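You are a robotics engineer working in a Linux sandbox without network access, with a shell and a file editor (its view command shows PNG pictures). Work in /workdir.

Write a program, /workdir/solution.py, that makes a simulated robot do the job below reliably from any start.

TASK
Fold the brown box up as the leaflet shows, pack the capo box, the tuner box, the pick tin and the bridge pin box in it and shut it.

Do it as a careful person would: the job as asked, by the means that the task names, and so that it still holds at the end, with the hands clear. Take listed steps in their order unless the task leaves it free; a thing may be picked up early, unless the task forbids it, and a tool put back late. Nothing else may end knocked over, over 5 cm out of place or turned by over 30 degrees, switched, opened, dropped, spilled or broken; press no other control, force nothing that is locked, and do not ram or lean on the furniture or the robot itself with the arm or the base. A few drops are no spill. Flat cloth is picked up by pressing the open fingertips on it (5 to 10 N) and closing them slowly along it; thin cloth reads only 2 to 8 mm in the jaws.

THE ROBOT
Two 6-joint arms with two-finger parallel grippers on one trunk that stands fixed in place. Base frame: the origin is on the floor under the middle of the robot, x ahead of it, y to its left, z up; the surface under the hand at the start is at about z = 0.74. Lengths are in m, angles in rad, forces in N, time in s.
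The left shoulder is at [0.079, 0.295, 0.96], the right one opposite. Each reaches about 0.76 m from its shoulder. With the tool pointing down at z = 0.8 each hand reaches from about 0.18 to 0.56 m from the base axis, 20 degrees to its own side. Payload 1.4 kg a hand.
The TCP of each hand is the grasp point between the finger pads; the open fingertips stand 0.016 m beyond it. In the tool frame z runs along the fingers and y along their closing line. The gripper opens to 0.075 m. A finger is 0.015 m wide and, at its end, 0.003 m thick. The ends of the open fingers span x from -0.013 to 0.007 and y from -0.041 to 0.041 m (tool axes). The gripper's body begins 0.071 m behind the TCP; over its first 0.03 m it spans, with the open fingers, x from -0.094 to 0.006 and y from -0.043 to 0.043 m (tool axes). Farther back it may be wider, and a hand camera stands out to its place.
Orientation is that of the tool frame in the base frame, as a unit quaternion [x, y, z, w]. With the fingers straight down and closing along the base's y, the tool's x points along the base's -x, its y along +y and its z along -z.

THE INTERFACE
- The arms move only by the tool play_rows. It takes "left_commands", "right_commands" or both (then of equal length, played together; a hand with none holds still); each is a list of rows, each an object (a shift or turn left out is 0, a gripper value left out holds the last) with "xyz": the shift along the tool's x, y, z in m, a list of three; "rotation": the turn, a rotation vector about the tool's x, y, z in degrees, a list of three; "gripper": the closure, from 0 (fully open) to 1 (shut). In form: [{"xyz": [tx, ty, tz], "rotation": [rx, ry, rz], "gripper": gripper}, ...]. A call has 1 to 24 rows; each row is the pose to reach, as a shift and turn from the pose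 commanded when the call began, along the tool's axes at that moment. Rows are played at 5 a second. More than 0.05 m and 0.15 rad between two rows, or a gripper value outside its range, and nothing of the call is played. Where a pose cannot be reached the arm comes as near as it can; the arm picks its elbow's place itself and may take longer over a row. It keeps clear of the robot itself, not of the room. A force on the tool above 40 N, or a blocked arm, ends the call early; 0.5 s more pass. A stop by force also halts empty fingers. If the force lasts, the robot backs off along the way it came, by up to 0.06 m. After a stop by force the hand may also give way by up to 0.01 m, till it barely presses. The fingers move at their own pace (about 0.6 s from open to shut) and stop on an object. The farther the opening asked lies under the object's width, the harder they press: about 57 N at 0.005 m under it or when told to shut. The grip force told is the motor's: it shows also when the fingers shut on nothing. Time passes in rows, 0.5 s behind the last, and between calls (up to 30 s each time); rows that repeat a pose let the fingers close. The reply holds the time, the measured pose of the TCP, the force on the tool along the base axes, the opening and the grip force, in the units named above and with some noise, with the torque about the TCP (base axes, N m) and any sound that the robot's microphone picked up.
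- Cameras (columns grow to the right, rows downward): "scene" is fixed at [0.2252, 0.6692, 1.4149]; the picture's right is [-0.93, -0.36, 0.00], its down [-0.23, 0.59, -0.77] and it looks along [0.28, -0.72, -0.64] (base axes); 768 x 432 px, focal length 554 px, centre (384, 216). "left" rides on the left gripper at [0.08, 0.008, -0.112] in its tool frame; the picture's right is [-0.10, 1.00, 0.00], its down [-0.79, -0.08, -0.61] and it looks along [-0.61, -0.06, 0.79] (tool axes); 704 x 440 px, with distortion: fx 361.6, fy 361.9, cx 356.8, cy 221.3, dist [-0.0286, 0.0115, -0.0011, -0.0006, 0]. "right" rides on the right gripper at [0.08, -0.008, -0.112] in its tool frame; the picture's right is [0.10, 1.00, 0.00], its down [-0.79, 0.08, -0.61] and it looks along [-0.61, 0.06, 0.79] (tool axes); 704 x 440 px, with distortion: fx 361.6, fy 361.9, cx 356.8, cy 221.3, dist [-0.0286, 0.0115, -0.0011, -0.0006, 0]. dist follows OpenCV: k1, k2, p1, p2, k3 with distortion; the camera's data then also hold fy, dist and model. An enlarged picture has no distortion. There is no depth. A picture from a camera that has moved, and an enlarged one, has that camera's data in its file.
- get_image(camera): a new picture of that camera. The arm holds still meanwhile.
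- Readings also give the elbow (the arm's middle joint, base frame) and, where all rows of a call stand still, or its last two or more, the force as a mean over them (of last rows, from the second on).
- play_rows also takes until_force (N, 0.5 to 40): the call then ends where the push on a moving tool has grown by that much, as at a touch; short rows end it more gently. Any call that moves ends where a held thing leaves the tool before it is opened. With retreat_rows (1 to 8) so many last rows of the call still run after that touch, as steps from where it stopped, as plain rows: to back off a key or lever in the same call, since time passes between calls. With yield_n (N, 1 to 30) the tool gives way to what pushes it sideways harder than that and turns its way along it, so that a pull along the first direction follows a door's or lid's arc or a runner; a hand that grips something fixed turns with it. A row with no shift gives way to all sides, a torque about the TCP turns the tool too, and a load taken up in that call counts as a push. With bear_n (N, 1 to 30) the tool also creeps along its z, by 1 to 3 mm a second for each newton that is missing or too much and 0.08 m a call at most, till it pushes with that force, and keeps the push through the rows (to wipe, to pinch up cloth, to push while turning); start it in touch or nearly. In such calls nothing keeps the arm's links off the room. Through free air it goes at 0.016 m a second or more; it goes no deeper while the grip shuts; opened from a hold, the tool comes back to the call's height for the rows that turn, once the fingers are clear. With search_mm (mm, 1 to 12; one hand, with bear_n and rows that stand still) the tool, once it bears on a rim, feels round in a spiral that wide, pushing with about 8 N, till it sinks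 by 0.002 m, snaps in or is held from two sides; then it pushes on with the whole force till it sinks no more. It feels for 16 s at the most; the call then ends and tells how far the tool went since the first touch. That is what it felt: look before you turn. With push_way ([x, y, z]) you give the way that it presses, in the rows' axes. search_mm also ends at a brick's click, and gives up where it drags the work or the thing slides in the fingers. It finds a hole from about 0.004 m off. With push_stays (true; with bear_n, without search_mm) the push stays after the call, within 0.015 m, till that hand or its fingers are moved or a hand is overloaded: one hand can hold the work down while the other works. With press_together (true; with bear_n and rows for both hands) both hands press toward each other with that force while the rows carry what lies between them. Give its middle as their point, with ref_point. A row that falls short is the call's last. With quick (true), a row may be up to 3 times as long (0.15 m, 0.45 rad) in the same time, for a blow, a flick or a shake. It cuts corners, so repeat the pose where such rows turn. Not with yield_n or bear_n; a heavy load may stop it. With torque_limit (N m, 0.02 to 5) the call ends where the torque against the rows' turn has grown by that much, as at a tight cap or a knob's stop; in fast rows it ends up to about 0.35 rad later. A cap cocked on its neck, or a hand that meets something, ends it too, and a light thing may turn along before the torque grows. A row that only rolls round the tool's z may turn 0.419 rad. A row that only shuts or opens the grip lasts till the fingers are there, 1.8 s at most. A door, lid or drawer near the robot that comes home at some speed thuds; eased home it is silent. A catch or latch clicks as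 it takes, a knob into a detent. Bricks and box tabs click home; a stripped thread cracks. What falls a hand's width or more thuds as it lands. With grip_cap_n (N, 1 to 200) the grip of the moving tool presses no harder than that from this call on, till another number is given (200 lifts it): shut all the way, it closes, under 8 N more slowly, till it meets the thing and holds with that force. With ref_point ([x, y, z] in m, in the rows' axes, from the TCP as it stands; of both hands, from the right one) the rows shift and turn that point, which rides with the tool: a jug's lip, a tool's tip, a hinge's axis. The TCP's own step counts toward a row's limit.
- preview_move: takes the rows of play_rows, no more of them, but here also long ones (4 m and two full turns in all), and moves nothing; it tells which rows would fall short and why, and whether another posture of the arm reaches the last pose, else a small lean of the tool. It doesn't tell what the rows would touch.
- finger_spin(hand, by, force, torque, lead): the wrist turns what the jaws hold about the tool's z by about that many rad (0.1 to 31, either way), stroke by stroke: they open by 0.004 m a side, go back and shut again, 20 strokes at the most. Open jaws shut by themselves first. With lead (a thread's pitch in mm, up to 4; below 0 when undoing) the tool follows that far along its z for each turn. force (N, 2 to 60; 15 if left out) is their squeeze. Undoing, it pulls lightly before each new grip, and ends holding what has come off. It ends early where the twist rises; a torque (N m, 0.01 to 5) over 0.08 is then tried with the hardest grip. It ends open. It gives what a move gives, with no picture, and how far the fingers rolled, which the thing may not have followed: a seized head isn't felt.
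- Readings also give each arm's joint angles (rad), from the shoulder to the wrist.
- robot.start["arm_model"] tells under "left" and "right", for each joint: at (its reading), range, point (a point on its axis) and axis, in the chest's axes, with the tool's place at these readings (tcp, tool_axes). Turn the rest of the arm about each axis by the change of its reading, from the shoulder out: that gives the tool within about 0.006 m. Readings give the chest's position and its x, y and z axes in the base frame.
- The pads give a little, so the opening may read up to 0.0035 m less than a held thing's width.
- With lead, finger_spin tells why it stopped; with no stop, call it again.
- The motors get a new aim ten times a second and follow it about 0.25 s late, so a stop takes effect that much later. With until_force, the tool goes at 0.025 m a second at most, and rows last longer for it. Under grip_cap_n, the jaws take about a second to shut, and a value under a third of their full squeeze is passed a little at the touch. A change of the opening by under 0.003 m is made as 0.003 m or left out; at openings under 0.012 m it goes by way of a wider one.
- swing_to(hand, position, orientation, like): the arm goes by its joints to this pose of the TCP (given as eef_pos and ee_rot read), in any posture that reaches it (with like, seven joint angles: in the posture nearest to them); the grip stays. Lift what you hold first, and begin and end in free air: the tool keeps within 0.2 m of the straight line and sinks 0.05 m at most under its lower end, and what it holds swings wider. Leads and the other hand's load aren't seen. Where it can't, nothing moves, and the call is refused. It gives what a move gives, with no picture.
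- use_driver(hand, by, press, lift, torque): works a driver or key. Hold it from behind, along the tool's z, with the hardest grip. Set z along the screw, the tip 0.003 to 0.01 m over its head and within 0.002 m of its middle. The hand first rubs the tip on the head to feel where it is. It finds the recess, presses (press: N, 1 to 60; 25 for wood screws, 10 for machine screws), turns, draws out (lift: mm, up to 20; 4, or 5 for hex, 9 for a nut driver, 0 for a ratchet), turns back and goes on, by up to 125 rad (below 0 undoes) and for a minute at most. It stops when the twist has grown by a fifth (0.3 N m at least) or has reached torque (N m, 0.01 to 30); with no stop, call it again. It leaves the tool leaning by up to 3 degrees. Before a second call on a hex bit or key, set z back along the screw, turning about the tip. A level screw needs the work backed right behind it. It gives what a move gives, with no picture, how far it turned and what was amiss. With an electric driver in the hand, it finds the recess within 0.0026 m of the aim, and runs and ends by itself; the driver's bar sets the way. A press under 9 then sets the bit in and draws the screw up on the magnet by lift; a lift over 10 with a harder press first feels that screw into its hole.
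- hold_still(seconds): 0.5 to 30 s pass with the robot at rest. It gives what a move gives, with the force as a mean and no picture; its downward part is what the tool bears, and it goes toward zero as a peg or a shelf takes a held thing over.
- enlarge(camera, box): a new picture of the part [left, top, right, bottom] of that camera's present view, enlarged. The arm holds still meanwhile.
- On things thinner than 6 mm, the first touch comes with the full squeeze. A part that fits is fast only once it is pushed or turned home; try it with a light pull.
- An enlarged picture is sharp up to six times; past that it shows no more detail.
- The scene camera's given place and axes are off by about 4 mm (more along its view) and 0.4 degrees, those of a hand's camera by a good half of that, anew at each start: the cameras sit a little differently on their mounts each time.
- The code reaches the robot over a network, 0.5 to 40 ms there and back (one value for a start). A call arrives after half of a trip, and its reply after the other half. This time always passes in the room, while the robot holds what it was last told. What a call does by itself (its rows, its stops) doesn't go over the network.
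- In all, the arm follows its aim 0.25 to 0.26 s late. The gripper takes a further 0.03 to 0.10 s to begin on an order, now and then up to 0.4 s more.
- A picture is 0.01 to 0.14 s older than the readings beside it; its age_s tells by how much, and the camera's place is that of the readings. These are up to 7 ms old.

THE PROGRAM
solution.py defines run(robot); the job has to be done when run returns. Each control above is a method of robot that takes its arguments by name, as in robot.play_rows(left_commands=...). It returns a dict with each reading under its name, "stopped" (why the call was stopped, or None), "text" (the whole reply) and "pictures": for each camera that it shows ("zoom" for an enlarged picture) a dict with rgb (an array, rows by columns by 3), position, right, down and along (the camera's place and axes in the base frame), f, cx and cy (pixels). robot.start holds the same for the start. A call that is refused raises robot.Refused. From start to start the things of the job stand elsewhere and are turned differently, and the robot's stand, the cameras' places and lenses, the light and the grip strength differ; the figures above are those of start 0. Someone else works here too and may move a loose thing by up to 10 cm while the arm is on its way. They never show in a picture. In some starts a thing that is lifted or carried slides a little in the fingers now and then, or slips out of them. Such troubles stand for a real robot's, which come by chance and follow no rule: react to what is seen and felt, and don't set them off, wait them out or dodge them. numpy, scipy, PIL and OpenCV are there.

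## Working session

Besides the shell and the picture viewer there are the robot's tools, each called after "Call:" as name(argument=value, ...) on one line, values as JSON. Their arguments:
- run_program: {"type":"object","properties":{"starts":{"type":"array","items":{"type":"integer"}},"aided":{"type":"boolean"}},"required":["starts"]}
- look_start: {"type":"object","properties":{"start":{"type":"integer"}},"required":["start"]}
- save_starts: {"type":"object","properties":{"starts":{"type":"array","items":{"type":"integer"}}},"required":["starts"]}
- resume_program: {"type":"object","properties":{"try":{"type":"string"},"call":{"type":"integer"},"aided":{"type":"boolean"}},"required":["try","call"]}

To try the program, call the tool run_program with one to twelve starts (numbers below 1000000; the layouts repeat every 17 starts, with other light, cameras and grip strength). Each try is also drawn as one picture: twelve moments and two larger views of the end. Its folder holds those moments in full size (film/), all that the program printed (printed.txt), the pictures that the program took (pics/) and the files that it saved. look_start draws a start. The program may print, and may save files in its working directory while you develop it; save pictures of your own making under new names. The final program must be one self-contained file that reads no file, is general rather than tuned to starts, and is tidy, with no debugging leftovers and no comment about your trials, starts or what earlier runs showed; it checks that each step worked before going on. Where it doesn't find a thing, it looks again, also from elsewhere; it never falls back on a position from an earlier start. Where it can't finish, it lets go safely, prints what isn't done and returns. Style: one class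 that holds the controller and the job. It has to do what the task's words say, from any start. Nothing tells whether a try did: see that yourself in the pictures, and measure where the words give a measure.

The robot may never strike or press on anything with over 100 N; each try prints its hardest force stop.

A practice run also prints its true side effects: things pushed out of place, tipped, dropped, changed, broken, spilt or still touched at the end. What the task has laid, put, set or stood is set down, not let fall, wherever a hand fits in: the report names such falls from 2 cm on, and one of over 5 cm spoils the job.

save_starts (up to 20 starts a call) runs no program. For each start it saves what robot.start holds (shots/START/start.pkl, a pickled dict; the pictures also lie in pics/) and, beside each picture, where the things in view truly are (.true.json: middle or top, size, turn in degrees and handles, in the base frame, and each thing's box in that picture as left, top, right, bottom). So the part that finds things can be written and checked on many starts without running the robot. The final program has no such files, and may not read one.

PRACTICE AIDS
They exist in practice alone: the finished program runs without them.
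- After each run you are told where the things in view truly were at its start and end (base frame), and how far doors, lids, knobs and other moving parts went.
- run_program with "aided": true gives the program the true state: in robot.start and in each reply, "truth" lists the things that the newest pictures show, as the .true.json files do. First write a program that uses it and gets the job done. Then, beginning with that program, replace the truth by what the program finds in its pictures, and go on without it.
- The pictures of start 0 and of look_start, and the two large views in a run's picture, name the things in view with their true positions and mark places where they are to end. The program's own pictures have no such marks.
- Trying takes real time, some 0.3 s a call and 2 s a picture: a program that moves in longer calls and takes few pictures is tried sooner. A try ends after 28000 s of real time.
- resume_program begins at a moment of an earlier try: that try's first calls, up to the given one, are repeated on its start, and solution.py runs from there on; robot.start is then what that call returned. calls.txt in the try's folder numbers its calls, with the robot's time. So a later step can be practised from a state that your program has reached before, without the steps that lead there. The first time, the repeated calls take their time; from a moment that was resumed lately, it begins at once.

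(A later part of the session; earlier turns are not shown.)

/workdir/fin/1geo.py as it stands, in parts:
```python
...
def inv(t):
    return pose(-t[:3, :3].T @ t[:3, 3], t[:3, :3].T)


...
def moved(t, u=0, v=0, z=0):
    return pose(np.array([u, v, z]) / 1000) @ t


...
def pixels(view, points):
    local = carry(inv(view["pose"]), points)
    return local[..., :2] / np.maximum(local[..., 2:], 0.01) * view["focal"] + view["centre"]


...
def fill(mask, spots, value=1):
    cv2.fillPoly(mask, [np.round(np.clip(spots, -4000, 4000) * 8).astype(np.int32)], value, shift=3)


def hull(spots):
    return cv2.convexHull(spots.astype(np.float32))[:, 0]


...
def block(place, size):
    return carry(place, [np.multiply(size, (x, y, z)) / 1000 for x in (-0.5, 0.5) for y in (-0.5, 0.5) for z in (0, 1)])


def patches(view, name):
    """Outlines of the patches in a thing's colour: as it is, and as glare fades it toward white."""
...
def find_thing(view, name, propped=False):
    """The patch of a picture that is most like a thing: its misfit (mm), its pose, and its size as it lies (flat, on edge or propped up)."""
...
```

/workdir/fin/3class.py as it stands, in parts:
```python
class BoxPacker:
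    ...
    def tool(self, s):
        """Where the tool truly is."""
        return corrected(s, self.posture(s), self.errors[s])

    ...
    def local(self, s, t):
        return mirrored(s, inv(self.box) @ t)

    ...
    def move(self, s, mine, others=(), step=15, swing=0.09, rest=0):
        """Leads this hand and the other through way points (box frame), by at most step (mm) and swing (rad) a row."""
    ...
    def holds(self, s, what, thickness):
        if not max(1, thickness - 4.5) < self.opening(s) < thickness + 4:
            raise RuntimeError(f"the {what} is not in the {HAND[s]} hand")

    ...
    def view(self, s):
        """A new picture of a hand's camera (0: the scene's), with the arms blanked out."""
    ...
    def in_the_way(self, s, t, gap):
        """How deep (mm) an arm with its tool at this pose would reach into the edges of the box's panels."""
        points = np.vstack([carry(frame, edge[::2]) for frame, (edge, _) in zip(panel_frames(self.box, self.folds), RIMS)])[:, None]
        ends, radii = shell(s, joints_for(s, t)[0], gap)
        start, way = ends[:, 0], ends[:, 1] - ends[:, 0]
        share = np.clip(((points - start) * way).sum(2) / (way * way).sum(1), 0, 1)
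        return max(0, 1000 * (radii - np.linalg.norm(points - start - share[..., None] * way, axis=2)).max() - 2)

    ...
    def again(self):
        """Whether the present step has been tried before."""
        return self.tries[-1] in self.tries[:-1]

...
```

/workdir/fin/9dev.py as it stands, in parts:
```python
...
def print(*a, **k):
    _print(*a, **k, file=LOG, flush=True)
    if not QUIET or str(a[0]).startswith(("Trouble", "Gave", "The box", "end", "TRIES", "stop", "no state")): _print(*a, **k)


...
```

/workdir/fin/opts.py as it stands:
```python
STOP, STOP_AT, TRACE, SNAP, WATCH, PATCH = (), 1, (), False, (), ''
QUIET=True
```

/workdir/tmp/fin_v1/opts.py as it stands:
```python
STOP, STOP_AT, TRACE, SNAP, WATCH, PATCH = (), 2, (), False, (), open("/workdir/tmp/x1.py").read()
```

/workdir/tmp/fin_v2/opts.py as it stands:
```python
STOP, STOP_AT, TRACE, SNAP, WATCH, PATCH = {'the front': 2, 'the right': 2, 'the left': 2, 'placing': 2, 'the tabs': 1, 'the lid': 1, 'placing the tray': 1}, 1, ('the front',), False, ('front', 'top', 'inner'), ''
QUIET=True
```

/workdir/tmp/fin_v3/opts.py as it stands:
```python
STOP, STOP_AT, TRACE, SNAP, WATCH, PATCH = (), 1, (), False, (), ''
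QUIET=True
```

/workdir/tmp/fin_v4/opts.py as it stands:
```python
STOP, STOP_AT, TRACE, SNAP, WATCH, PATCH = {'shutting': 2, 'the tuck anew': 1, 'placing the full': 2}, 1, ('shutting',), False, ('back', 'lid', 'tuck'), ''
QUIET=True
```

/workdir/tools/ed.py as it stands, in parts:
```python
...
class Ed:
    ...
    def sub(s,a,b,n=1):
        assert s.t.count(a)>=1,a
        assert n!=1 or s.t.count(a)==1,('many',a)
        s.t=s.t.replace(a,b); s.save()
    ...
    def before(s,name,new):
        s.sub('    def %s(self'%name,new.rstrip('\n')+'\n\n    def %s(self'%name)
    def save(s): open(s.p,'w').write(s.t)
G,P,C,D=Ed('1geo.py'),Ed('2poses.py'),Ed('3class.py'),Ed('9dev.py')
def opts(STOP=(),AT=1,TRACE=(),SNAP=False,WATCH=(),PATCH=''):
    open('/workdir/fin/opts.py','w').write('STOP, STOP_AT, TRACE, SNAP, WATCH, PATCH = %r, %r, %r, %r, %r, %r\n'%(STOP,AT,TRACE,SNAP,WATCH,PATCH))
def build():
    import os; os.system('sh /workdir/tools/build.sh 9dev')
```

```bash
cd /workdir && sed -n 640,920p fin/3class.py; cat fin/9dev.py
```

```text
            self.move(-s, [to(push=(0, 0, -4))], rest=2)
        self.move(-s, [to(push=SLACK), on_lid(90, 50)], [moved(self.here(s), v=30, z=50)])
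        self.expect(back=89, lid=91, tuck=88)

    def guide_tuck(self, s):
        """This hand lowers the lid while the other keeps the tuck turned in; each pushes harder by what it falls short."""
        steps = [(-86, 67, 1.5, 66, 3), (-72, 66, 3, 66, 4), (-62, 64, 4, 66, 5), (-55, 62, 4, 69, 6), (-55, 57, 4, 75, 7)] + [(-56, 53, 4, 81, 7)] * 5
        extra = np.zeros((2, 3))
        for u, z, force, lid, down in steps:
            guiding, lowering = extra + ((force, 0, 0), (-force, 0, -down))
            self.move(-s, [to(shoehorn(u, z), guiding)], [to(straddling(90, lid), lowering)], swing=0.14, rest=1)
            extra = np.clip(extra - np.array([self.miss(-s), self.miss(s)]) * (0.2, 0, 0.2), -8, 8)
            if lid - self.miss(s)[2] > 79:
                break
        self.move(-s, [to(moved(self.here(-s), u=-12, z=5), SLACK), moved(self.here(-s), u=-35, z=15), moved(self.here(-s), u=-35, z=50)],
                  [to(push=(-1.5, 0, -4.5))], step=20)

    # -------------------------------------------------------------------------------------- packing
    def survey(self, s, x, y, side):
        """A picture of the table round a spot, from the hand's own side."""
        bearing, reach = np.degrees(np.arctan2(s * y - 0.3, x - 0.06)), np.hypot(x - 0.06, s * y - 0.3)
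        axes = rot("z", bearing) @ lean(side, np.interp(reach, (0.25, 0.4, 0.65), (-10, 8, 35)), 90)
        self.travel(s, to(self.local(s, lying(0, 0, 0) @ mirrored(s, viewing((1000 * x, 1000 * s * y, 0), axes, 380))), gap=OPEN), self.lookout(-s, 36))
        return self.view(s)

    def find(self, name):
        """Searches for a thing, first where it was last seen; gives the hand that is over it."""
        def hints():
            if name in self.things:
                yield self.things[name][0][:2, 3]
            for view in (*self.views, None):
                misfit, place, _ = find_thing(view or self.view(0), name)
                if misfit < 6:
                    yield place[:2, 3]
            yield from ((x, s * y) for x, y in ((0.4, 0.2), (0.4, 0.33), (0.58, 0.22), (0.25, 0.08)) for s in HAND)
        for spot in hints():
            for side in (-12, 6):
                s = 1 if carry(inv(self.box), (*spot, TABLE))[1] > 0 else -1
                view = self.survey(s, *spot, side)
                misfit, place, size = find_thing(view, name)
                if misfit < 1.8 and np.linalg.norm(place[:2, 3] - spot) < 0.06:
                    self.things[name] = place, size
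                    self.views.append(view)
                    return s
                if misfit > 12:
                    break
                spot = place[:2, 3]
        raise RuntimeError(f"the {name} is not to be found")

    def slots(self, s, name):
        """The freest places in the box for a thing, and what speaks against each."""
        size, own, slots = self.things[name][1], THINGS[name][3], []
        for row, side, flip in [(row, side, flip) for row in ROWS for side in (s, -s) for flip in (90, -90)]:
            slot = self.box @ pose(np.array([row, side * (68 - size[0] / 2), 2 * HALF]) / 1000, rot("z", flip))
            shared = self.shared_ground(name, slot, size)
            slots.append((shared, moved(slot, z=18 * (shared > 300)), 0.15 * (row != own) + 0.1 * (side != s)))
        return [(slot, cost) for shared, slot, cost in slots if shared < 150 + min(slot[0] for slot in slots)]

    def shared_ground(self, name, place, size):
        """How much (mm2) of a thing's ground at this place other things cover too."""
        return sum(cv2.intersectConvexConvex(*(hull(block(*thing)[:, :2] * 1000) for thing in ((place, size), other)))[0]
                   for key, other in self.things.items() if key != name)

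    def in_the_way(self, s, t, gap):
        """How deep (mm) an arm with its tool at this pose would reach into the edges of the box's panels."""
        points = np.vstack([carry(frame, edge[::2]) for frame, (edge, _) in zip(panel_frames(self.box, self.folds), RIMS)])[:, None]
        ends, radii = shell(s, joints_for(s, t)[0], gap)
        start, way = ends[:, 0], ends[:, 1] - ends[:, 0]
        share = np.clip(((points - start) * way).sum(2) / (way * way).sum(1), 0, 1)
        return max(0, 1000 * (radii - np.linalg.norm(points - start - share[..., None] * way, axis=2)).max() - 2)

    def crowding(self, s, name, t, gap):
        """What speaks against a hand at this pose by a thing: the box, and whatever else stands round the thing."""
        (place, size), points = self.things[name], carry(t, hand_points(gap))
        points = points[(points[:, 2] < TABLE + 0.075) & (abs(carry(inv(place), points)[:, :2]) > np.add(size[:2], 8) / 2000).any(1)]
        return 0.003 * cluttered(self.views, points).sum() + 0.012 * self.in_the_way(s, t, gap + 15)

    def plan(self, s, name):
        """The best way to take a thing and set it in, if there is one: the tool's pose on the thing, the width held, the thing's place to be."""
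        (place, size), plans, slots = self.things[name], [], self.slots(s, name)
        for quarter, tilt in [(quarter, tilt) for quarter in range(4) for tilt in range(0, 21, 5) if size[1 - quarter % 2] < 64]:
            width = size[1 - quarter % 2]
            hold = at((0, 0, size[2] / 2 + tilt / 18), rot("z", 90 * quarter) @ lean(0, tilt), (0.0005, 0, 0.009))
            take = place @ hold
            reach = ease(s, take, moved(take, z=40), drawn_back(take, 70))
            if reach > 0:
                cost = self.crowding(s, name, take, width + 14) + 0.08 * (quarter % 2) + tilt / 1000
                for slot, against_it in slots:
                    margin = min(reach, ease(s, slot @ hold, moved(slot @ hold, z=60)))
                    if margin > 0:
                        plans.append((margin - cost - against_it - 0.003 * self.in_the_way(s, slot @ hold, width + 5), hold, width, slot))
        for merit, hold, width, slot in sorted(plans, key=lambda plan: -plan[0]):
            take, put = self.local(s, place @ hold), self.local(s, slot @ hold)
            if merit > -0.12 * self.tries.count(self.tries[-1]) and self.reaches(s, [drawn_back(take, 70), take, *self.route(s, take, put), put]):
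                return hold, width, slot

    def route(self, s, take, put):
        """Poses that lift a thing, carry it low round the box's corner, turn it beside the box and bring it over its place."""
        spin = (joints_for(s, self.placed(s, put))[0] - joints_for(s, self.placed(s, take))[0]) @ (-1, 0, 0, 0, 0, 1)
        angle = rotvec(put[:3, :3] @ take[:3, :3].T)[2]
        angle += 2 * np.pi * np.round((spin - angle) / (2 * np.pi))
        lift = moved(take, z=58 if take[1, 3] < 0.1 else 30)
        corner, beside = moved(lift, v=max(0, 165 - 1000 * take[1, 3]))[:3, 3], np.array([-0.015, 0.175, put[2, 3] + 0.03])
        low = [pose(corner + min(1, share) * (beside - corner), turn((0, 0, max(0, share - 0.5) * angle)) @ take[:3, :3]) for share in np.linspace(0, 1.5, 7)]
        return [lift, *low, moved(low[-1], z=28), moved(put, z=58)]

    def draw_near(self, s, name):
        """Slides a thing toward the room beside the box: with the fingertips behind it where they fit, else pressing on its top."""
        (place, size), options = self.things[name], []
        corners = 1000 * block(self.local(s, place), size)
        middle = corners.mean(0) * (1, 1, 0)
        way = (np.array([0, 185, 0]) - middle) * (middle[1] > 130, 1, 0)
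        far, way = np.clip(np.linalg.norm(way), 30, 80), way / np.linalg.norm(way)
        for behind, z, force in ((20 - ((corners - middle) @ way).min(), 7, 0), (8, size[2], 5)):
            start, end = middle - behind * way + (0, 0, z), middle + (far - max(behind - 20, 8)) * way + (0, 0, z)
            shoulder = 1000 * self.local(s, pose((0.06, 0.3 * s, 0)))[:2, 3] - start[:2]
            u, v = shoulder / np.linalg.norm(shoulder) * np.interp(np.linalg.norm(shoulder), (400, 680), (5, 48))
            front = -u - np.interp(carry(self.placed(s, pose(start / 1000)), (0, 0, 0))[0], (BODY, BODY + 0.09), (28, 0))
            for spin in range(-90, 121, 30):
                path = [at(spot, lean(v, front, spin)) for spot in (start + (0, 0, 60), start, (start + end) / 2, end, end + (0, 0, 60))]
                poses = [self.placed(s, t) for t in path]
                if carry(poses[1], hand_points(0)[-30:])[:, 2].min() > TABLE + 0.03:
                    options.append((max(self.crowding(s, name, t, 0) for t in poses) + 0.03 * force - ease(s, *poses) - spin / 2000, force, path))
        for _, force, path in sorted(options, key=lambda option: option[0]):
            if self.reaches(s, path):
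                self.travel(s, to(path[0], gap=0))
                self.move(s, [moved(path[1], z=18)])
                self.settle(s)
                self.move(s, [to(path[1], (0, 0, -force)), to(), path[3], to(), to(moved(path[3], *-4 * way), SLACK), path[4]], step=10)
                self.things[name] = pose(self.box[:3, :3] @ (far * way * (1, s, 0) / 1000)) @ place, size
                return
        raise RuntimeError(f"the {name} is out of reach")

    def pack(self, name):
        """Takes a thing, carries it low to the box, sets it down on the floor and looks that it lies there."""
        s = self.find(name)
        if self.packed(name):
            return
        plan = self.plan(s, name)
        if not plan:
            return self.draw_near(s, name)
        (hold, width, slot), before = plan, self.things[name][0]
        self.travel(s, drawn_back(self.local(s, before @ hold), 70))
        misfit, place, size = find_thing(self.view(s), name)
        if misfit < 2.5:
            self.things[name] = place @ pose(r=rot("z", 180 * (place[:3, 0] @ before[:3, 0] < 0))), size
        place, size = self.things[name]
        if misfit >= 2.5 and self.tries.count(self.tries[-1]) % 2 or max(abs(place_of(inv(before) @ place)) / (0.018, 0.018, 15)) > 1:
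            raise RuntimeError(f"the {name} is not where it was")
        take, put = self.local(s, place @ hold), self.local(s, slot @ hold)
        self.move(s, [to(drawn_back(take, 28), gap=width + 14)], step=20)
        self.settle(s)
        self.move(s, [take], step=10, rest=1)
        self.grip(s, name, width, force=25)
        self.lifted = {s: take}
        lift, *route = self.route(s, take, put)
        self.move(s, [lift])
        self.holds(s, name, width)
        self.move(s, route, step=22, swing=0.12)
        self.settle(s)
        self.lifted = {s: put}
        self.holds(s, name, width)
        self.move(s, [moved(put, z=10), to(put, (0, 0, -1.5))], step=10, rest=1)
        self.lifted = {}
        self.move(s, [to(push=SLACK), to(gap=width + 6), to(), to(), drawn_back(put, 25), moved(drawn_back(put, 25), z=70)], step=12)
        self.things[name] = slot, size
        self.inspect(s)

    def inspect(self, s):
        """Looks into the box; what is neither seen there nor covered is not packed."""
        self.travel(s, to(at((0, 30, 135), lean(0, 8, 90)), gap=OPEN))
        view = self.view(s)
        for name in [name for name in self.things if self.packed(name)]:
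            misfit, place, size = find_thing(view, name)
            if misfit < 8:
                self.things[name] = place, size
            elif self.shared_ground(name, *self.things[name]) < 300:
                del self.things[name]

    def packed(self, name):
        if name not in self.things:
            return False
        corners = 1000 * carry(inv(self.box), block(*self.things[name]))
        return bool(np.all((corners[:, :2] > (-55, -80)) & (corners[:, :2] < (64, 80))))

    # -------------------------------------------------------------------------------------- the job
    def tray_steps(self):
        """Steps in their order: name, whether it is seen to be done, the creases that it works, and the way to do it."""
        fold, s = self.fold, self.nearer_hand()
        flat = max(fold("side", 1), fold("side", -1)) < 9
        first = s if flat else max(HAND, key=lambda hand: fold("side", hand))
        rolled, ears = self.clicks > 0 or fold("front") > 75 and fold("top") + fold("inner") > 115, "side fear bear"
        yield "drawing the blank out", not flat or self.under_body() < 0, "", self.slide_blank, self.under_body() + 10
        for hand in (first, -first):
            name = f"the {HAND[hand]} side"  # a wall that went far enough has bent its ears back
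            firm = abs(fold("fear", hand)) + abs(fold("bear", hand)) > 36 or self.tries.count(name) > 1
            yield name, rolled or firm and fold("side", hand) > 68, ears, self.fold_side, hand
        yield "placing the box", rolled or self.placed_well("placing the box"), "side", self.shift, s
        for hand in (-first, first):
            yield f"the {HAND[hand]} ears", rolled or min(fold("fear", hand), fold("bear", hand), fold("side", hand) - 12) > 68, ears, self.fold_ears, hand
        yield "creasing the ends", rolled or (fold("top") + fold("inner") > 45 and fold("front") > 13), "side back front top inner", self.crease_ends, s
        yield "the front wall", rolled, "front top inner", self.roll_front, -s
        yield "the tabs", self.clicks > 0, "front top inner", self.latch, -s

    def lid_steps(self):
        fold, s = self.fold, self.nearer_hand()
        yield "placing the tray", self.placed_well("placing the tray"), "", self.shift, s
        yield "the lid", fold("back") > 30 and fold("lid") > 28, "back lid", self.raise_lid, -s
        for hand in HAND:
            name = f"the {HAND[hand]} wing"
            yield name, fold("wing", hand) > 84 or self.runs.count(name) > 2, "back lid wing", self.fold_wing, hand
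        yield "the tuck", fold("tuck") > 32 or self.runs.count("the tuck") > 1, "back lid tuck", self.fold_tuck, -s
        yield "squaring the front wall", "squaring the front wall" in self.tries[-1:], "", self.square_front, s

    def packing_steps(self):
        yield "placing the open box", self.things or self.placed_well("placing the open box"), "", self.shift, self.nearer_hand()
        for name in THINGS:
            yield f"packing the {name}", self.packed(name), "", self.pack, name

    def shutting_steps(self):
        back, lid, s = self.fold("back"), self.fold("lid"), self.nearer_hand()
        shut, failures, anew = back > 80 and back + lid > 172, self.tries.count("shutting the lid"), self.tries.count("the tuck anew")
        yield "placing the full box", shut or self.placed_well("placing the full box", 30), "", self.shift, s
        yield "the tuck anew", shut or anew >= (failures if self.fold("tuck") < 30 else failures // 3), "back lid", self.fold_tuck, -s
        yield "the front wall anew", shut or self.tries.count("the front wall anew") >= anew, "", self.square_front, s
        yield "shutting the lid", shut, "back lid wing tuck", self.shut, -s

    def nearer_hand(self):
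        return 1 if self.box[1, 3] > 0 else -1

    def placed_well(self, name, gain=12):
        """Whether another place would be little better; the more so if the box has just been placed."""
        return self.station()[1] < (120 if name in self.tries[-1:] else 40 if name in self.tries else gain)

    def again(self):
        """Whether the present step has been tried before."""
        return self.tries[-1] in self.tries[:-1]

    def attempt(self, name, step, *arguments):
        """Runs a step; on trouble both hands let go."""
        try:
            step(*arguments)
            self.runs.append(name)
            return True
        except RuntimeError as trouble:
            print(f"Trouble with {name}: {trouble}")
            self.let_go()
            return False

    def insist(self, name, step):
        if not any(self.attempt(name, step) for _ in range(3)):
            raise RuntimeError(f"{name} failed again and again")

    def work(self):
        """Goes through the stages; within each it always does the first step that is not seen to be done."""
        self.insist("looking at the box", self.look)
        while self.stages:
            todo = [step for step in getattr(self, self.stages[0])() if not step[1]]
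            if not todo:
                self.stages.pop(0)
                continue
            name, _, creases, step, argument = todo[0]
            if self.tries.count(name) > 7:
                raise RuntimeError(f"{name} failed again and again")
            self.tries.append(name)
            self.worked = creases.split()
            self.attempt(name, step, argument)
            self.insist("looking at the box", self.look)

    def run(self):
        try:
            self.insist("the calibration", self.calibrate)
            self.work()
            print("The box is folded, packed and shut.")
        except RuntimeError as trouble:
            print(f"Gave up: {trouble}. Not done:", ", ".join(step[0] for stage in self.stages for step in getattr(self, stage)() if not step[1]))


def run(robot):
    BoxPacker(robot).run()


# ================================================================================ development wrapper
import glob, pickle, time as _time, traceback
QUIET = False
exec(open("/workdir/fin/opts.py").read())
NAMES = {"left side": ("side", 1), "right side": ("side", -1), "left front ear": ("fear", 1), "right front ear": ("fear", -1),
         "left back ear": ("bear", 1), "right back ear": ("bear", -1), "front wall": ("front", 0), "wall top": ("top", 0),
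         "inner wall": ("inner", 0), "back wall": ("back", 0), "lid": ("lid", 0), "left lid wing": ("wing", 1), "right lid wing": ("wing", -1),
         "lid flap": ("tuck", 0)}


LOG, _print = open("log.txt", "w"), print


def print(*a, **k):
    _print(*a, **k, file=LOG, flush=True)
    if not QUIET or str(a[0]).startswith(("Trouble", "Gave", "The box", "end", "TRIES", "stop", "no state")): _print(*a, **k)


def short(c):
    return {1: "L", -1: "R", 0: ""}[c[1]] + c[0]


class Dev(BoxPacker):
    calls, trace, truths, troubles = 0, False, {}, ()

    def call(self, control, **arguments):
        self.calls += 1
        reply = super().call(control, **arguments)
        for line in reply["text"].split("\n"):
            if "heard" in line or "short by" in line and control != "preview_move": print("   >> call %d t=%.1f" % (self.calls, reply["time"]), line[:150])
        if reply["stopped"]: print("   >> call %d t=%.1f stopped:" % (self.calls, reply["time"]), reply["stopped"][:110])
        return reply

    def truth(self):
        out = {}
        for t in self.last.get("truth") or []:
            n = t["name"]
            if n == "brown box": out["box"] = np.array([*t["centre"], (t["yaw"] + 90 + 90) % 180 - 90, t["tilt"]])
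            elif n.startswith("brown box") and "now" in t: out[NAMES.get(n[10:], (n[10:], 0))] = t["now"]
            elif n in THINGS: out[n] = np.array([*t["centre"], t["yaw"], t["tilt"]])
        return out

    def state(self, label=""):
        T = self.truth()
        b = T.get("box")
        print(label, "c%d t=%.0f" % (self.calls, self.last["time"]), "" if b is None else "box %.0f %.0f z%.0f yaw %.0f tilt %.0f" % (*(1000 * b[:3]), *b[3:]),
              " ".join("%s=%.0f" % (short(c), T[c]) for c in T if isinstance(c, tuple) and abs(T[c]) > 1.5 and (not WATCH or c[0] in WATCH)))

    def tell(self, s):
        t = self.local(s, self.tool(s))
        return "%s tip %s err %s gap %.1f" % (HAND[s][0], (carry(t, TIP) * 1000).round(0), ((carry(t, TIP) - carry(self.here(s), TIP)) * 1000).round(0), self.opening(s))

    def move(self, s, mine, others=(), **options):
        super().move(s, mine, others, **options)
        if self.trace:
            line = traceback.extract_stack()[-2]
            self.state("  %s:%d" % (line.name, line.lineno))
            print("        ", self.tell(1), "|", self.tell(-1))
            if SNAP and line.name != "travel": self.zoom()

    def zoom(self, w=300):
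        c = self.scene
        d = carry(self.box, (0.02, 0, 0.03)) - c["position"]; z = d @ c["along"]
        x, y = c["cx"] + c["f"] * (d @ c["right"]) / z, c["cy"] + c["f"] * (d @ c["down"]) / z
        x, y = np.clip(x, w / 2, 768 - w / 2), np.clip(y, w * .28, 432 - w * .28)
        self.calls += 1
        self.robot.enlarge(camera="scene", box=[int(x - w / 2), int(y - w * .28), int(x + w / 2), int(y + w * .28)])

    def calibrate(self):
        t0 = _time.process_time()
        super().calibrate()
        print("calibrated t=%.0f cpu %.1f" % (self.last["time"], _time.process_time() - t0), "box", (place_of(self.box) * (1000, 1000, 1)).round(1))
        for s in HAND:
            e = self.errors[s]
            print("  ", HAND[s], np.degrees(e[:6]).round(1), (1000 * e[6:9]).round(1), np.degrees(e[9:12]).round(2), (1000 * e[12:]).round(1))

    def look(self):
        keep = {k: v for k, v in vars(self).items() if k not in ("robot", "views", "last", "trace")}
        keep["last"] = {k: v for k, v in self.last.items() if k != "pictures"}
        pickle.dump(keep, open("state_%d_%.2f.pkl" % (self.calls, self.last["time"]), "wb"))
        resume, t0 = self.calls, _time.process_time()
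        super().look()
        T = self.truth()
        text = " ".join("%s=%.0f%s" % (short(c), self.folds[c], "(%.0f)" % T[c] if c in T and abs(T[c] - self.folds[c]) > 3 else "")
                        for c in CREASES if abs(self.folds[c]) > 3 or abs(T.get(c, 0)) > 3)
        p = place_of(self.box) * (1000, 1000, 1)
        off = "" if "box" not in T else " off %.0f %.0f %.0f" % tuple(p - T["box"][[0, 1, 3]] * (1000, 1000, 1))
        text = " ".join("%s=%.0f%s" % (short(c), self.folds[c], "(%.0f)" % T[c] if c in T and abs(T[c] - self.folds[c]) > 2 else "")
                        for c in CREASES if (c[0] in self.worked and max(abs(self.folds[c]), abs(T.get(c, 0))) > 3) or abs(T.get(c, self.folds[c]) - self.folds[c]) > 10)
        print("  look[%d] t=%.0f box %.0f %.0f %.0f%s %s" % (resume, self.last["time"], *p, off, text))

    def find(self, name):
        s = super().find(name)
        T, p = self.truth().get(name), self.things[name]
        print("   found", HAND[s], (place_of(p[0]) * (1000, 1000, 1)).round(0), p[1], "true", None if T is None else (T * (1000, 1000, 1000, 1, 1)).round(0))
        return s

    def plan(self, s, name):
        c = self.calls
        result = super().plan(s, name)
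        hold, width, slot = result or (None,) * 3
        print("   previews", self.calls - c)
        if hold is not None: print("   plan", "width", width, "tool z", hold[:3, 2].round(2), "slot", (place_of(inv(self.box) @ slot) * (1000, 1000, 1)).round(0), "z %.0f" % (1000 * (slot[2, 3] - TABLE)))
        return result

    def inspect(self, s):
        super().inspect(s)
        T = self.truth()
        for name in THINGS:
            if name in self.things or name in T:
                est = (place_of(inv(self.box) @ self.things[name][0]) * (1000, 1000, 1)).round(0) if name in self.things else None
                true = None
                if name in T and "box" in T:
                    true = np.r_[1000 * carry(inv(lying(*T["box"][[0, 1, 3]])), T[name][:3]), (T[name][3] - T["box"][3]) % 180, T[name][4]].round(0)
                if self.packed(name) or (true is not None and abs(true[1]) < 90): print("   inspect", name, est, self.packed(name), "true", true)

    def attempt(self, name, step, *arguments):
        if name.startswith("looking"): return super().attempt(name, step)
        if any(name.startswith(k) and max(1, self.tries.count(name)) >= (STOP[k] if isinstance(STOP, dict) else STOP_AT) for k in STOP): raise SystemExit("stop before " + name)
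        print("== %s %s" % (name, "" if not arguments or isinstance(arguments[0], str) else "%+.0f" % arguments[0]))
        self.trace = any(name.startswith(t) for t in TRACE)
        result = super().attempt(name, step, *arguments)
        if not result: self.troubles += (name,)
        self.trace = False
        return result

    def run(self):
        if self.robot.start["time"] < 0.5:
            self.scene = {k: v for k, v in self.robot.start["pictures"]["scene"].items() if k != "rgb"}
            return super().run()
        try:
            self.work()
            print("The box is folded, packed and shut.")
        except RuntimeError as trouble:
            print("Gave up:", trouble)


def run(robot):
    np.set_printoptions(suppress=True, linewidth=200)
    if robot.start["time"] < 0.5:
        packer = Dev(robot)
    else:
        for f in sorted(glob.glob("/workdir/runs/*/state_[0-9]*_*.pkl"), reverse=True):
            if abs(float(f.split("_")[-1][:-4]) - robot.start["time"]) > 1.5: continue
            keep = pickle.load(open(f, "rb"))
            if np.allclose(keep["last"]["left_joint angles"], robot.start["left_joint angles"], atol=0.012) and np.allclose(keep["last"]["right_joint angles"], robot.start["right_joint angles"], atol=0.012):
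                print("state", f[14:]); break
        else:
            for camera in ("left", "right", "scene"): robot.get_image(camera=camera)
            robot.enlarge(camera="scene", box=[250, 0, 650, 225])
            return print("no state for", robot.start["text"][:1500])
        packer = Dev.__new__(Dev)
        vars(packer).update(keep, robot=robot, views=[])
        packer.last = {**keep["last"], **robot.start}
        vars(packer).pop("trace", None)
        vars(packer).setdefault("runs", [])
        if isinstance(packer.tries, dict): packer.tries, packer.lifted = [k for k, v in packer.tries.items() for _ in range(v)], {}
        if "seen" not in keep:
            older = [g for g in glob.glob(f.rsplit("/", 1)[0] + "/state_*") if int(g.split("_")[-2]) < int(f.split("_")[-2])]
            packer.seen = np.array(list((pickle.load(open(max(older, key=lambda g: int(g.split("_")[-2])), "rb")) if older else keep)["folds"].values()))
        if "stages" not in keep: packer.stages, packer.worked = ["tray_steps", "lid_steps", "packing_steps", "shutting_steps"], {c[0] for c in packer.worked}
    try:
        exec(PATCH, {**globals(), "packer": packer, "robot": robot})
        packer.run()
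    except SystemExit as e:
        print(e)
    packer.state("end")
    print("TRIES", {k: packer.tries.count(k) for k in packer.tries if packer.tries.count(k) > 1}, "troubles", packer.troubles)
    LOG.close()
```

```bash
cd /workdir && tail -40 runs/131_start44/log.txt; cat tools/ed.py; cat tools/build.sh
```

```text
   previews 1
   plan width 40 tool z [ 0.26  0.   -0.97] slot [ 23. -37.  90.] z 3
Trouble with packing the tuner box: the tuner box is not in the right hand
  look[339] t=580 box 387 -35 0 off -5 2 0 top=63(83)
== packing the tuner box 
   found right [ 505. -180.   35.] (62, 40, 18) true [ 512. -184.  749. -146.    0.]
   previews 1
   plan width 40 tool z [ 0.26  0.   -0.97] slot [ 23. -37.  90.] z 3
   inspect capo box [-29.  38.  92.] True true [-29.  35.  12.  90.   0.]
   inspect tuner box [ 27. -52.   0.] True true [ 20. -58.  32.  88.  46.]
  look[369] t=616 box 387 -31 3 off -6 3 1 top=62(83)
== packing the pick tin 
   found left [321. 169.  84.] (55, 40, 16) true [328. 165. 748.  83.   0.]
   previews 1
   plan width 40 tool z [-0.26  0.   -0.97] slot [23. 41. 90.] z 3
   inspect capo box [-28.  33.  90.] True true [-29.  35.  12.  90.   0.]
   inspect tuner box [ 25. -75.  93.] False true [ 20. -58.  32.  88.  46.]
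   inspect pick tin [21. 43. 89.] True true [20. 45. 11. 90.  0.]
  look[396] t=648 box 388 -30 3 off -5 4 1 top=61(83)
== packing the tuner box 
Trouble with packing the tuner box: the tuner box is not to be found
  look[439] t=708 box 388 -30 3 off -5 4 1 top=60(83)
== packing the tuner box 
Trouble with packing the tuner box: the tuner box is not to be found
  look[487] t=771 box 388 -31 3 off -5 3 1 top=60(83)
== packing the tuner box 
Trouble with packing the tuner box: the tuner box is not to be found
  look[530] t=829 box 388 -30 3 off -5 4 1 top=60(83)
== packing the tuner box 
Trouble with packing the tuner box: the tuner box is not to be found
  look[573] t=886 box 388 -30 3 off -5 4 1 top=59(83)
== packing the tuner box 
Trouble with packing the tuner box: the tuner box is not to be found
  look[616] t=944 box 387 -31 3 off -6 3 1 top=59(83)
== packing the tuner box 
Trouble with packing the tuner box: the tuner box is not to be found
  look[659] t=1002 box 388 -31 3 off -5 3 1 top=58(83)
Gave up: packing the tuner box failed again and again
end c662 t=1002 box 393 -34 z741 yaw 2 tilt 0 Lside=89 Rside=89 Rfear=90 Lfear=90 top=83 Lwing=91 Lbear=87 Rbear=85 Rwing=92 inner=96
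TRIES {'drawing the blank out': 2, 'packing the tuner box': 8} troubles ('packing the tuner box', 'packing the tuner box', 'packing the tuner box', 'packing the tuner box', 'packing the tuner box', 'packing the tuner box', 'packing the tuner box')
import re
class Ed:
    def __init__(s,p): s.p='/workdir/fin/'+p; s.t=open(s.p).read()
    def sub(s,a,b,n=1):
        assert s.t.count(a)>=1,a
        assert n!=1 or s.t.count(a)==1,('many',a)
        s.t=s.t.replace(a,b); s.save()
    def method(s,name,new):
        m=re.search(r'    def %s\(self.*?(?=\n    def |\n    # ---|\n\n\ndef )'%name,s.t,re.S); assert m,name
        s.t=s.t[:m.start()]+new.rstrip('\n')+('\n' if new else '')+s.t[m.end()+(0 if new else 1):]; s.save()
    def func(s,name,new):
        m=re.search(r'\ndef %s\(.*?(?=\n\n\n|\Z)'%name,s.t,re.S); assert m,name
        s.t=s.t[:m.start()]+('\n'+new.strip('\n') if new else '')+s.t[m.end()+(0 if new else 2):]
        s.t=s.t.rstrip('\n')+'\n'; s.save()
    def before(s,name,new):
        s.sub('    def %s(self'%name,new.rstrip('\n')+'\n\n    def %s(self'%name)
    def save(s): open(s.p,'w').write(s.t)
G,P,C,D=Ed('1geo.py'),Ed('2poses.py'),Ed('3class.py'),Ed('9dev.py')
def opts(STOP=(),AT=1,TRACE=(),SNAP=False,WATCH=(),PATCH=''):
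    open('/workdir/fin/opts.py','w').write('STOP, STOP_AT, TRACE, SNAP, WATCH, PATCH = %r, %r, %r, %r, %r, %r\n'%(STOP,AT,TRACE,SNAP,WATCH,PATCH))
def build():
    import os; os.system('sh /workdir/tools/build.sh 9dev')
#!/bin/sh
# build.sh [dev]: the final program, or with the development wrapper
cd /workdir; cat fin/1geo.py fin/2poses.py fin/3class.py > solution.py
for f in "$@"; do cat fin/$f.py >> solution.py; done
python3 -m py_compile solution.py
```

```bash
cd /workdir && cp -r fin tmp/fin_v5 && cat > /tmp/e1.py <<'EOF'
import sys; sys.path.insert(0,'/workdir/tools')
from ed import *
G.t=G.t.rstrip('\n')+'''


def slid(view, name, place, size, way):
    """How far (mm) along a way a thing is seen to lie off a place; 0 if it is not seen there."""
    seen = np.zeros(view["light"].shape, np.uint8)
    for spots in patches(view, name):
        fill(seen, spots)

    def match(mm):
        shadow = np.zeros_like(seen)
        fill(shadow, hull(pixels(view, block(moved(place, *mm * way), size))))
        return (view["free"] * shadow * (2.0 * seen - 1)).sum()
    best = max(range(-36, 37, 2), key=match)
    return best if match(best) > 1000 else 0
'''
G.save()
C.sub('''                misfit, place, size = find_thing(view, name)
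                if misfit < 1.8 and''','''                misfit, place, size = find_thing(view, name, self.again())
                if misfit < 1.8 + 0.3 * self.again() and''')
C.sub('''        misfit, place, size = find_thing(self.view(s), name)
        if misfit < 2.5:''','''        misfit, place, size = find_thing(self.view(s), name, before[2, 2] < 0.99)
        if misfit < 2.5:''')
C.sub('''            misfit, place, size = find_thing(view, name)
            if misfit < 8:''','''            misfit, place, size = find_thing(view, name, True)
            if misfit < 8:''')
C.sub('''np.all((corners[:, :2] > (-55, -80)) & (corners[:, :2] < (64, 80)))''','''np.all((corners > (-55, -80, -9)) & (corners < (64, 80, 42)))''')
C.sub('''0.012 * self.in_the_way(s, t, gap + 15)''','''0.025 * self.in_the_way(s, t, gap + 15)''')
C.sub('''        self.lifted = {s: put}
        self.holds(s, name, width)
''','''        self.lifted = {s: put}
        self.holds(s, name, width)
        way = np.cross(self.tool(s)[:3, 1], (0, 0, 1))
        off = slid(self.view(s), name, self.tool(s) @ inv(hold), size, way)
        put = self.lifted[s] = self.local(s, moved(slot, *-off * way) @ hold)
        self.move(s, [moved(put, z=58)])
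''')
D.sub('''class Dev(BoxPacker):''','''_slid = slid


def slid(view, name, place, size, way):
    off = _slid(view, name, place, size, way)
    print("   slid", name, off)
    return off


class Dev(BoxPacker):''')
opts(); build()
EOF
python3 /tmp/e1.py; cat fin/opts.py
```

```text
STOP, STOP_AT, TRACE, SNAP, WATCH, PATCH = (), 1, (), False, (), ''
```

Call:
resume_program(try="131_start44", call=396, aided=true)

```text
start 44: the program ran to its end; ended at 802 s after 117 calls; force stops 0; side effects: power lead a was pushed out of place; power lead b was pushed out of place; picture: runs/132_start44/film.png
truly, at the start (base frame, m): brown box middle [0.343, -0.073, 0.741], turned -74.0 degrees; capo box middle [0.481, 0.219, 0.749], turned 140.0 degrees; brown box inside top [0.344, -0.073, 0.743], turned -74.0 degrees; tuner box middle [0.532, -0.276, 0.749], turned -126.0 degrees; pick tin middle [0.328, 0.165, 0.748], turned 83.0 degrees; bridge pin box middle [0.356, -0.279, 0.748], turned 49.0 degrees; brown box left side middle [0.313, 0.032, 0.741], turned to 0.0 degrees (shut 90.0, open 0.0); brown box left front ear middle [0.222, 0.006, 0.741], turned to -0.0 degrees (shut 90.0, open 0.0); brown box left back ear middle [0.401, 0.056, 0.741], turned to 0.0 degrees (shut 90.0, open 0.0); brown box front wall middle [0.255, -0.098, 0.741], turned to -0.0 degrees (shut 90.0, open 0.0); brown box wall top middle [0.23, -0.106, 0.741], turned to -0.0 degrees (shut 90.0, open 0.0); brown box right front ear middle [0.282, -0.204, 0.741], turned to -0.0 degrees (shut 90.0, open 0.0); brown box right side middle [0.373, -0.178, 0.741], turned to 0.0 degrees (shut 90.0, open 0.0); brown box inner wall middle [0.205, -0.113, 0.741], turned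 to 0.0 degrees (shut 90.0, open 0.0); brown box back wall middle [0.431, -0.048, 0.741], turned to -0.0 degrees (shut 90.0, open 0.0); brown box left lid wing middle [0.49, 0.071, 0.741], turned to 0.0 degrees (shut 90.0, open 0.0)
truly, at the end (base frame, m): brown box middle [0.333, -0.354, 0.741], turned -19.0 degrees; capo box middle [0.367, -0.403, 0.752], turned 159.0 degrees; brown box inside top [0.333, -0.353, 0.743], turned -19.0 degrees; tuner box middle [0.4, -0.39, 0.786], turned -78.0 degrees; pick tin middle [0.365, -0.347, 0.751], turned 158.0 degrees; bridge pin box middle [0.382, -0.466, 0.748], turned -20.0 degrees; brown box lid flap middle [0.39, -0.19, 0.88], turned to 49.3 degrees (shut 90.0, open 0.0); brown box left lid wing middle [0.3, -0.202, 0.819], turned to 91.4 degrees (shut 90.0, open 0.0); brown box lid middle [0.381, -0.216, 0.808], turned to 43.7 degrees (shut 90.0, open 0.0); brown box wall top middle [0.311, -0.417, 0.787], turned to 83.2 degrees (shut 90.0, open 0.0); brown box front wall middle [0.31, -0.42, 0.764], turned to 89.4 degrees (shut 90.0, open 0.0); brown box inner wall middle [0.312, -0.413, 0.765], turned to 95.8 degrees (shut 90.0, open 0.0); patch plug middle [0.366, -0.512, 0.747], turned -108.0 degrees; brown box left back ear middle [0.297, -0.271, 0.764], turned to 87.0 degrees (shut 90.0, open 0.0); power plug middle [0.358, -0.496, 0.746], turned -109.0 degrees; power lead middle [0.267, -0.447, 0.743]
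truly, parts that move: brown box left side turns from 90 (shut) to 0 (open) degrees: 0 at the start, 0 to 91.8 on the way, 89 at the end; brown box left front ear turns from 90 (shut) to 0 (open) degrees: -0 at the start, -0 to 90.2 on the way, 89.6 at the end; brown box left back ear turns from 90 (shut) to 0 (open) degrees: 0 at the start, 0 to 90 on the way, 87 at the end; brown box front wall turns from 90 (shut) to 0 (open) degrees: -0 at the start, -4.9 to 90.7 on the way, 89.4 at the end; brown box wall top turns from 90 (shut) to 0 (open) degrees: -0 at the start, -1 to 84.5 on the way, 83.2 at the end; brown box right front ear turns from 90 (shut) to 0 (open) degrees: -0 at the start, -0 to 90.1 on the way, 89.7 at the end; brown box right side turns from 90 (shut) to 0 (open) degrees: 0 at the start, 0 to 90.8 on the way, 88.7 at the end; brown box inner wall turns from 90 (shut) to 0 (open) degrees: 0 at the start, -1.3 to 126.4 on the way, 95.8 at the end
. -249.  775.  -90.   73.]
   previews 0
  look[439] t=713 box 404 -253 -1 off -3 5 1 top=60(83)
== packing the tuner box 
   found right [ 422. -325.   89.] (62, 40, 18) true [ 427. -330.  775.  -92.   70.]
   previews 0
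  look[448] t=730 box 330 -357 70 off -3 -3 -1 top=59(83) Rwing=103(92)
== packing the tuner box 
   >> call 470 t=750.3 right hand out of reach, approached as far as the arm can: row 13 (row 13: the arm would meet the other arm; short by 0.019 m and 0.052 rad)
Trouble with packing the tuner box: a pose was out of reach
   >> call 472 t=753.2 right hand out of reach, approached as far as the arm can: row 7 (row 7: the arm would meet the other arm; short by 0.015 m and 0.0 rad)
   >> call 474 t=756.6 left hand out of reach, approached as far as the arm can: row 2 (row 2: the arm would meet the other arm; short by 0.016 m and 0.035 rad)
   >> call 475 t=758.0 right hand out of reach, approached as far as the arm can: row 4 (row 4: the arm would meet the other arm; short by 0.011 m and 0.017 rad)
   >> call 476 t=759.3 left hand out of reach, approached as far as the arm can: row 4 (row 4: the arm would meet the other arm; short by 0.008 m and 0.0 rad)
  look[478] t=764 box 331 -352 71 off -2 2 -0 top=58(83)
== packing the tuner box 
   >> call 501 t=786.4 right hand out of reach, approached as far as the arm can: row 13 (row 13: the arm would meet the other arm; short by 0.014 m and 0.035 rad)
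Trouble with packing the tuner box: a pose was out of reach
   >> call 503 t=789.0 right hand out of reach, approached as far as the arm can: row 6 (row 6: the arm would meet the other arm; short by 0.007 m and 0.0 rad)
   >> call 505 t=792.5 left hand out of reach, approached as far as the arm can: row 2 (row 2: the arm would meet the other arm; short by 0.018 m and 0.035 rad)
   >> call 506 t=793.8 right hand out of reach, approached as far as the arm can: row 4 (row 4: the arm would meet the other arm; short by 0.013 m and 0.017 rad)
   >> call 508 t=797.2 left hand out of reach, approached as far as the arm can: row 1 (row 1: the arm would meet the other arm; short by 0.014 m and 0.017 rad)
  look[510] t=802 box 331 -351 71 off -2 3 0 top=57(83)
Gave up: packing the tuner box failed again and again
end c513 t=802 box 333 -354 z741 yaw 71 tilt 0 tuck=49 Lwing=91 lid=44 top=83 front=89 inner=96 Lbear=87
TRIES {'drawing the blank out': 2, 'packing the tuner box': 8} troubles ('packing the tuner box', 'packing the tuner box', 'packing the tuner box')
```

```bash
cd /workdir && head -30 runs/132_start44/log.txt; cat tools/dry3.py; ls runs/132_start44/pics | head -30
```

```text
state 131_start44/state_396_645.10.pkl
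  look[396] t=648 box 387 -30 3 off -6 4 1 top=61(83)
== packing the tuner box 
   found right [411. -96. -91.] (62, 40, 18) true [415. -91. 772. -91.  46.]
   previews 0
  look[408] t=675 box 397 -120 2 off -3 3 0 top=60(83)
== packing the tuner box 
   found right [ 419. -169.   94.] (62, 40, 18) true [ 423. -180.  771.  -88.   45.]
   previews 0
  look[425] t=693 box 402 -171 1 off -3 4 1 top=60(83)
== packing the tuner box 
   found right [ 422. -239.   94.] (62, 40, 18) true [ 427. -249.  775.  -90.   73.]
   previews 0
  look[439] t=713 box 404 -253 -1 off -3 5 1 top=60(83)
== packing the tuner box 
   found right [ 422. -325.   89.] (62, 40, 18) true [ 427. -330.  775.  -92.   70.]
   previews 0
  look[448] t=730 box 330 -357 70 off -3 -3 -1 top=59(83) Rwing=103(92)
== packing the tuner box 
   >> call 470 t=750.3 right hand out of reach, approached as far as the arm can: row 13 (row 13: the arm would meet the other arm; short by 0.019 m and 0.052 rad)
Trouble with packing the tuner box: a pose was out of reach
   >> call 472 t=753.2 right hand out of reach, approached as far as the arm can: row 7 (row 7: the arm would meet the other arm; short by 0.015 m and 0.0 rad)
   >> call 474 t=756.6 left hand out of reach, approached as far as the arm can: row 2 (row 2: the arm would meet the other arm; short by 0.016 m and 0.035 rad)
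   >> call 475 t=758.0 right hand out of reach, approached as far as the arm can: row 4 (row 4: the arm would meet the other arm; short by 0.011 m and 0.017 rad)
   >> call 476 t=759.3 left hand out of reach, approached as far as the arm can: row 4 (row 4: the arm would meet the other arm; short by 0.008 m and 0.0 rad)
  look[478] t=764 box 331 -352 71 off -2 2 -0 top=58(83)
== packing the tuner box 
   >> call 501 t=786.4 right hand out of reach, approached as far as the arm can: row 13 (row 13: the arm would meet the other arm; short by 0.014 m and 0.035 rad)
Trouble with packing the tuner box: a pose was out of reach
   >> call 503 t=789.0 right hand out of reach, approached as far as the arm can: row 6 (row 6: the arm would meet the other arm; short by 0.007 m and 0.0 rad)
# dry run from a saved state, with the true commands (aim): least clearance per line
import sys, pickle, glob, numpy as np
sys.path.insert(0,'/workdir/tools')
from dry2 import *
class Dry3(Dry):
    def __init__(s,keep=None,box=None):
        super().__init__(box or (0.38,0,0)); s.lines={}
        if keep:
            for k in ('box','folds','errors','things','clicks','table_edge'): setattr(s,k,keep[k])
            for h in HAND: s.goal[h]=s.placed(h,s.lookout(h)); s.now[h]=s.goal[h]
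    aim=BoxPacker.aim
    def note(s,k,v,*info):
        super().note(k,v,*info)
        if k in('arms','plate'): s.lines[k,s.line]=min(v,s.lines.get((k,s.line),9))
    def tight(s,arms=0.02,plate=0.006): return ' '.join('%s@%s=%.0f'%(k,l,1000*v) for (k,l),v in s.lines.items() if v<dict(arms=arms,plate=plate)[k])
def state(run,call): return pickle.load(open(glob.glob('/workdir/runs/%s/state_%d_*.pkl'%(run,call))[0],'rb'))
if __name__=='__main__':
    d=Dry3(state(sys.argv[1],int(sys.argv[2]))); getattr(d,sys.argv[3])(int(sys.argv[4])); print(d.tight())
445_left.json
445_left.png
447_left.json
447_left.png
448_right.json
448_right.png
451_right.json
451_right.png
460_left.json
460_left.png
461_right.json
461_right.png
463_left.json
463_left.png
464_right.json
464_right.png
466_left.json
466_left.png
467_right.json
467_right.png
469_right.json
469_right.png
478_left.json
478_left.png
479_right.json
479_right.png
481_right.json
481_right.png
492_left.json
492_left.png
```

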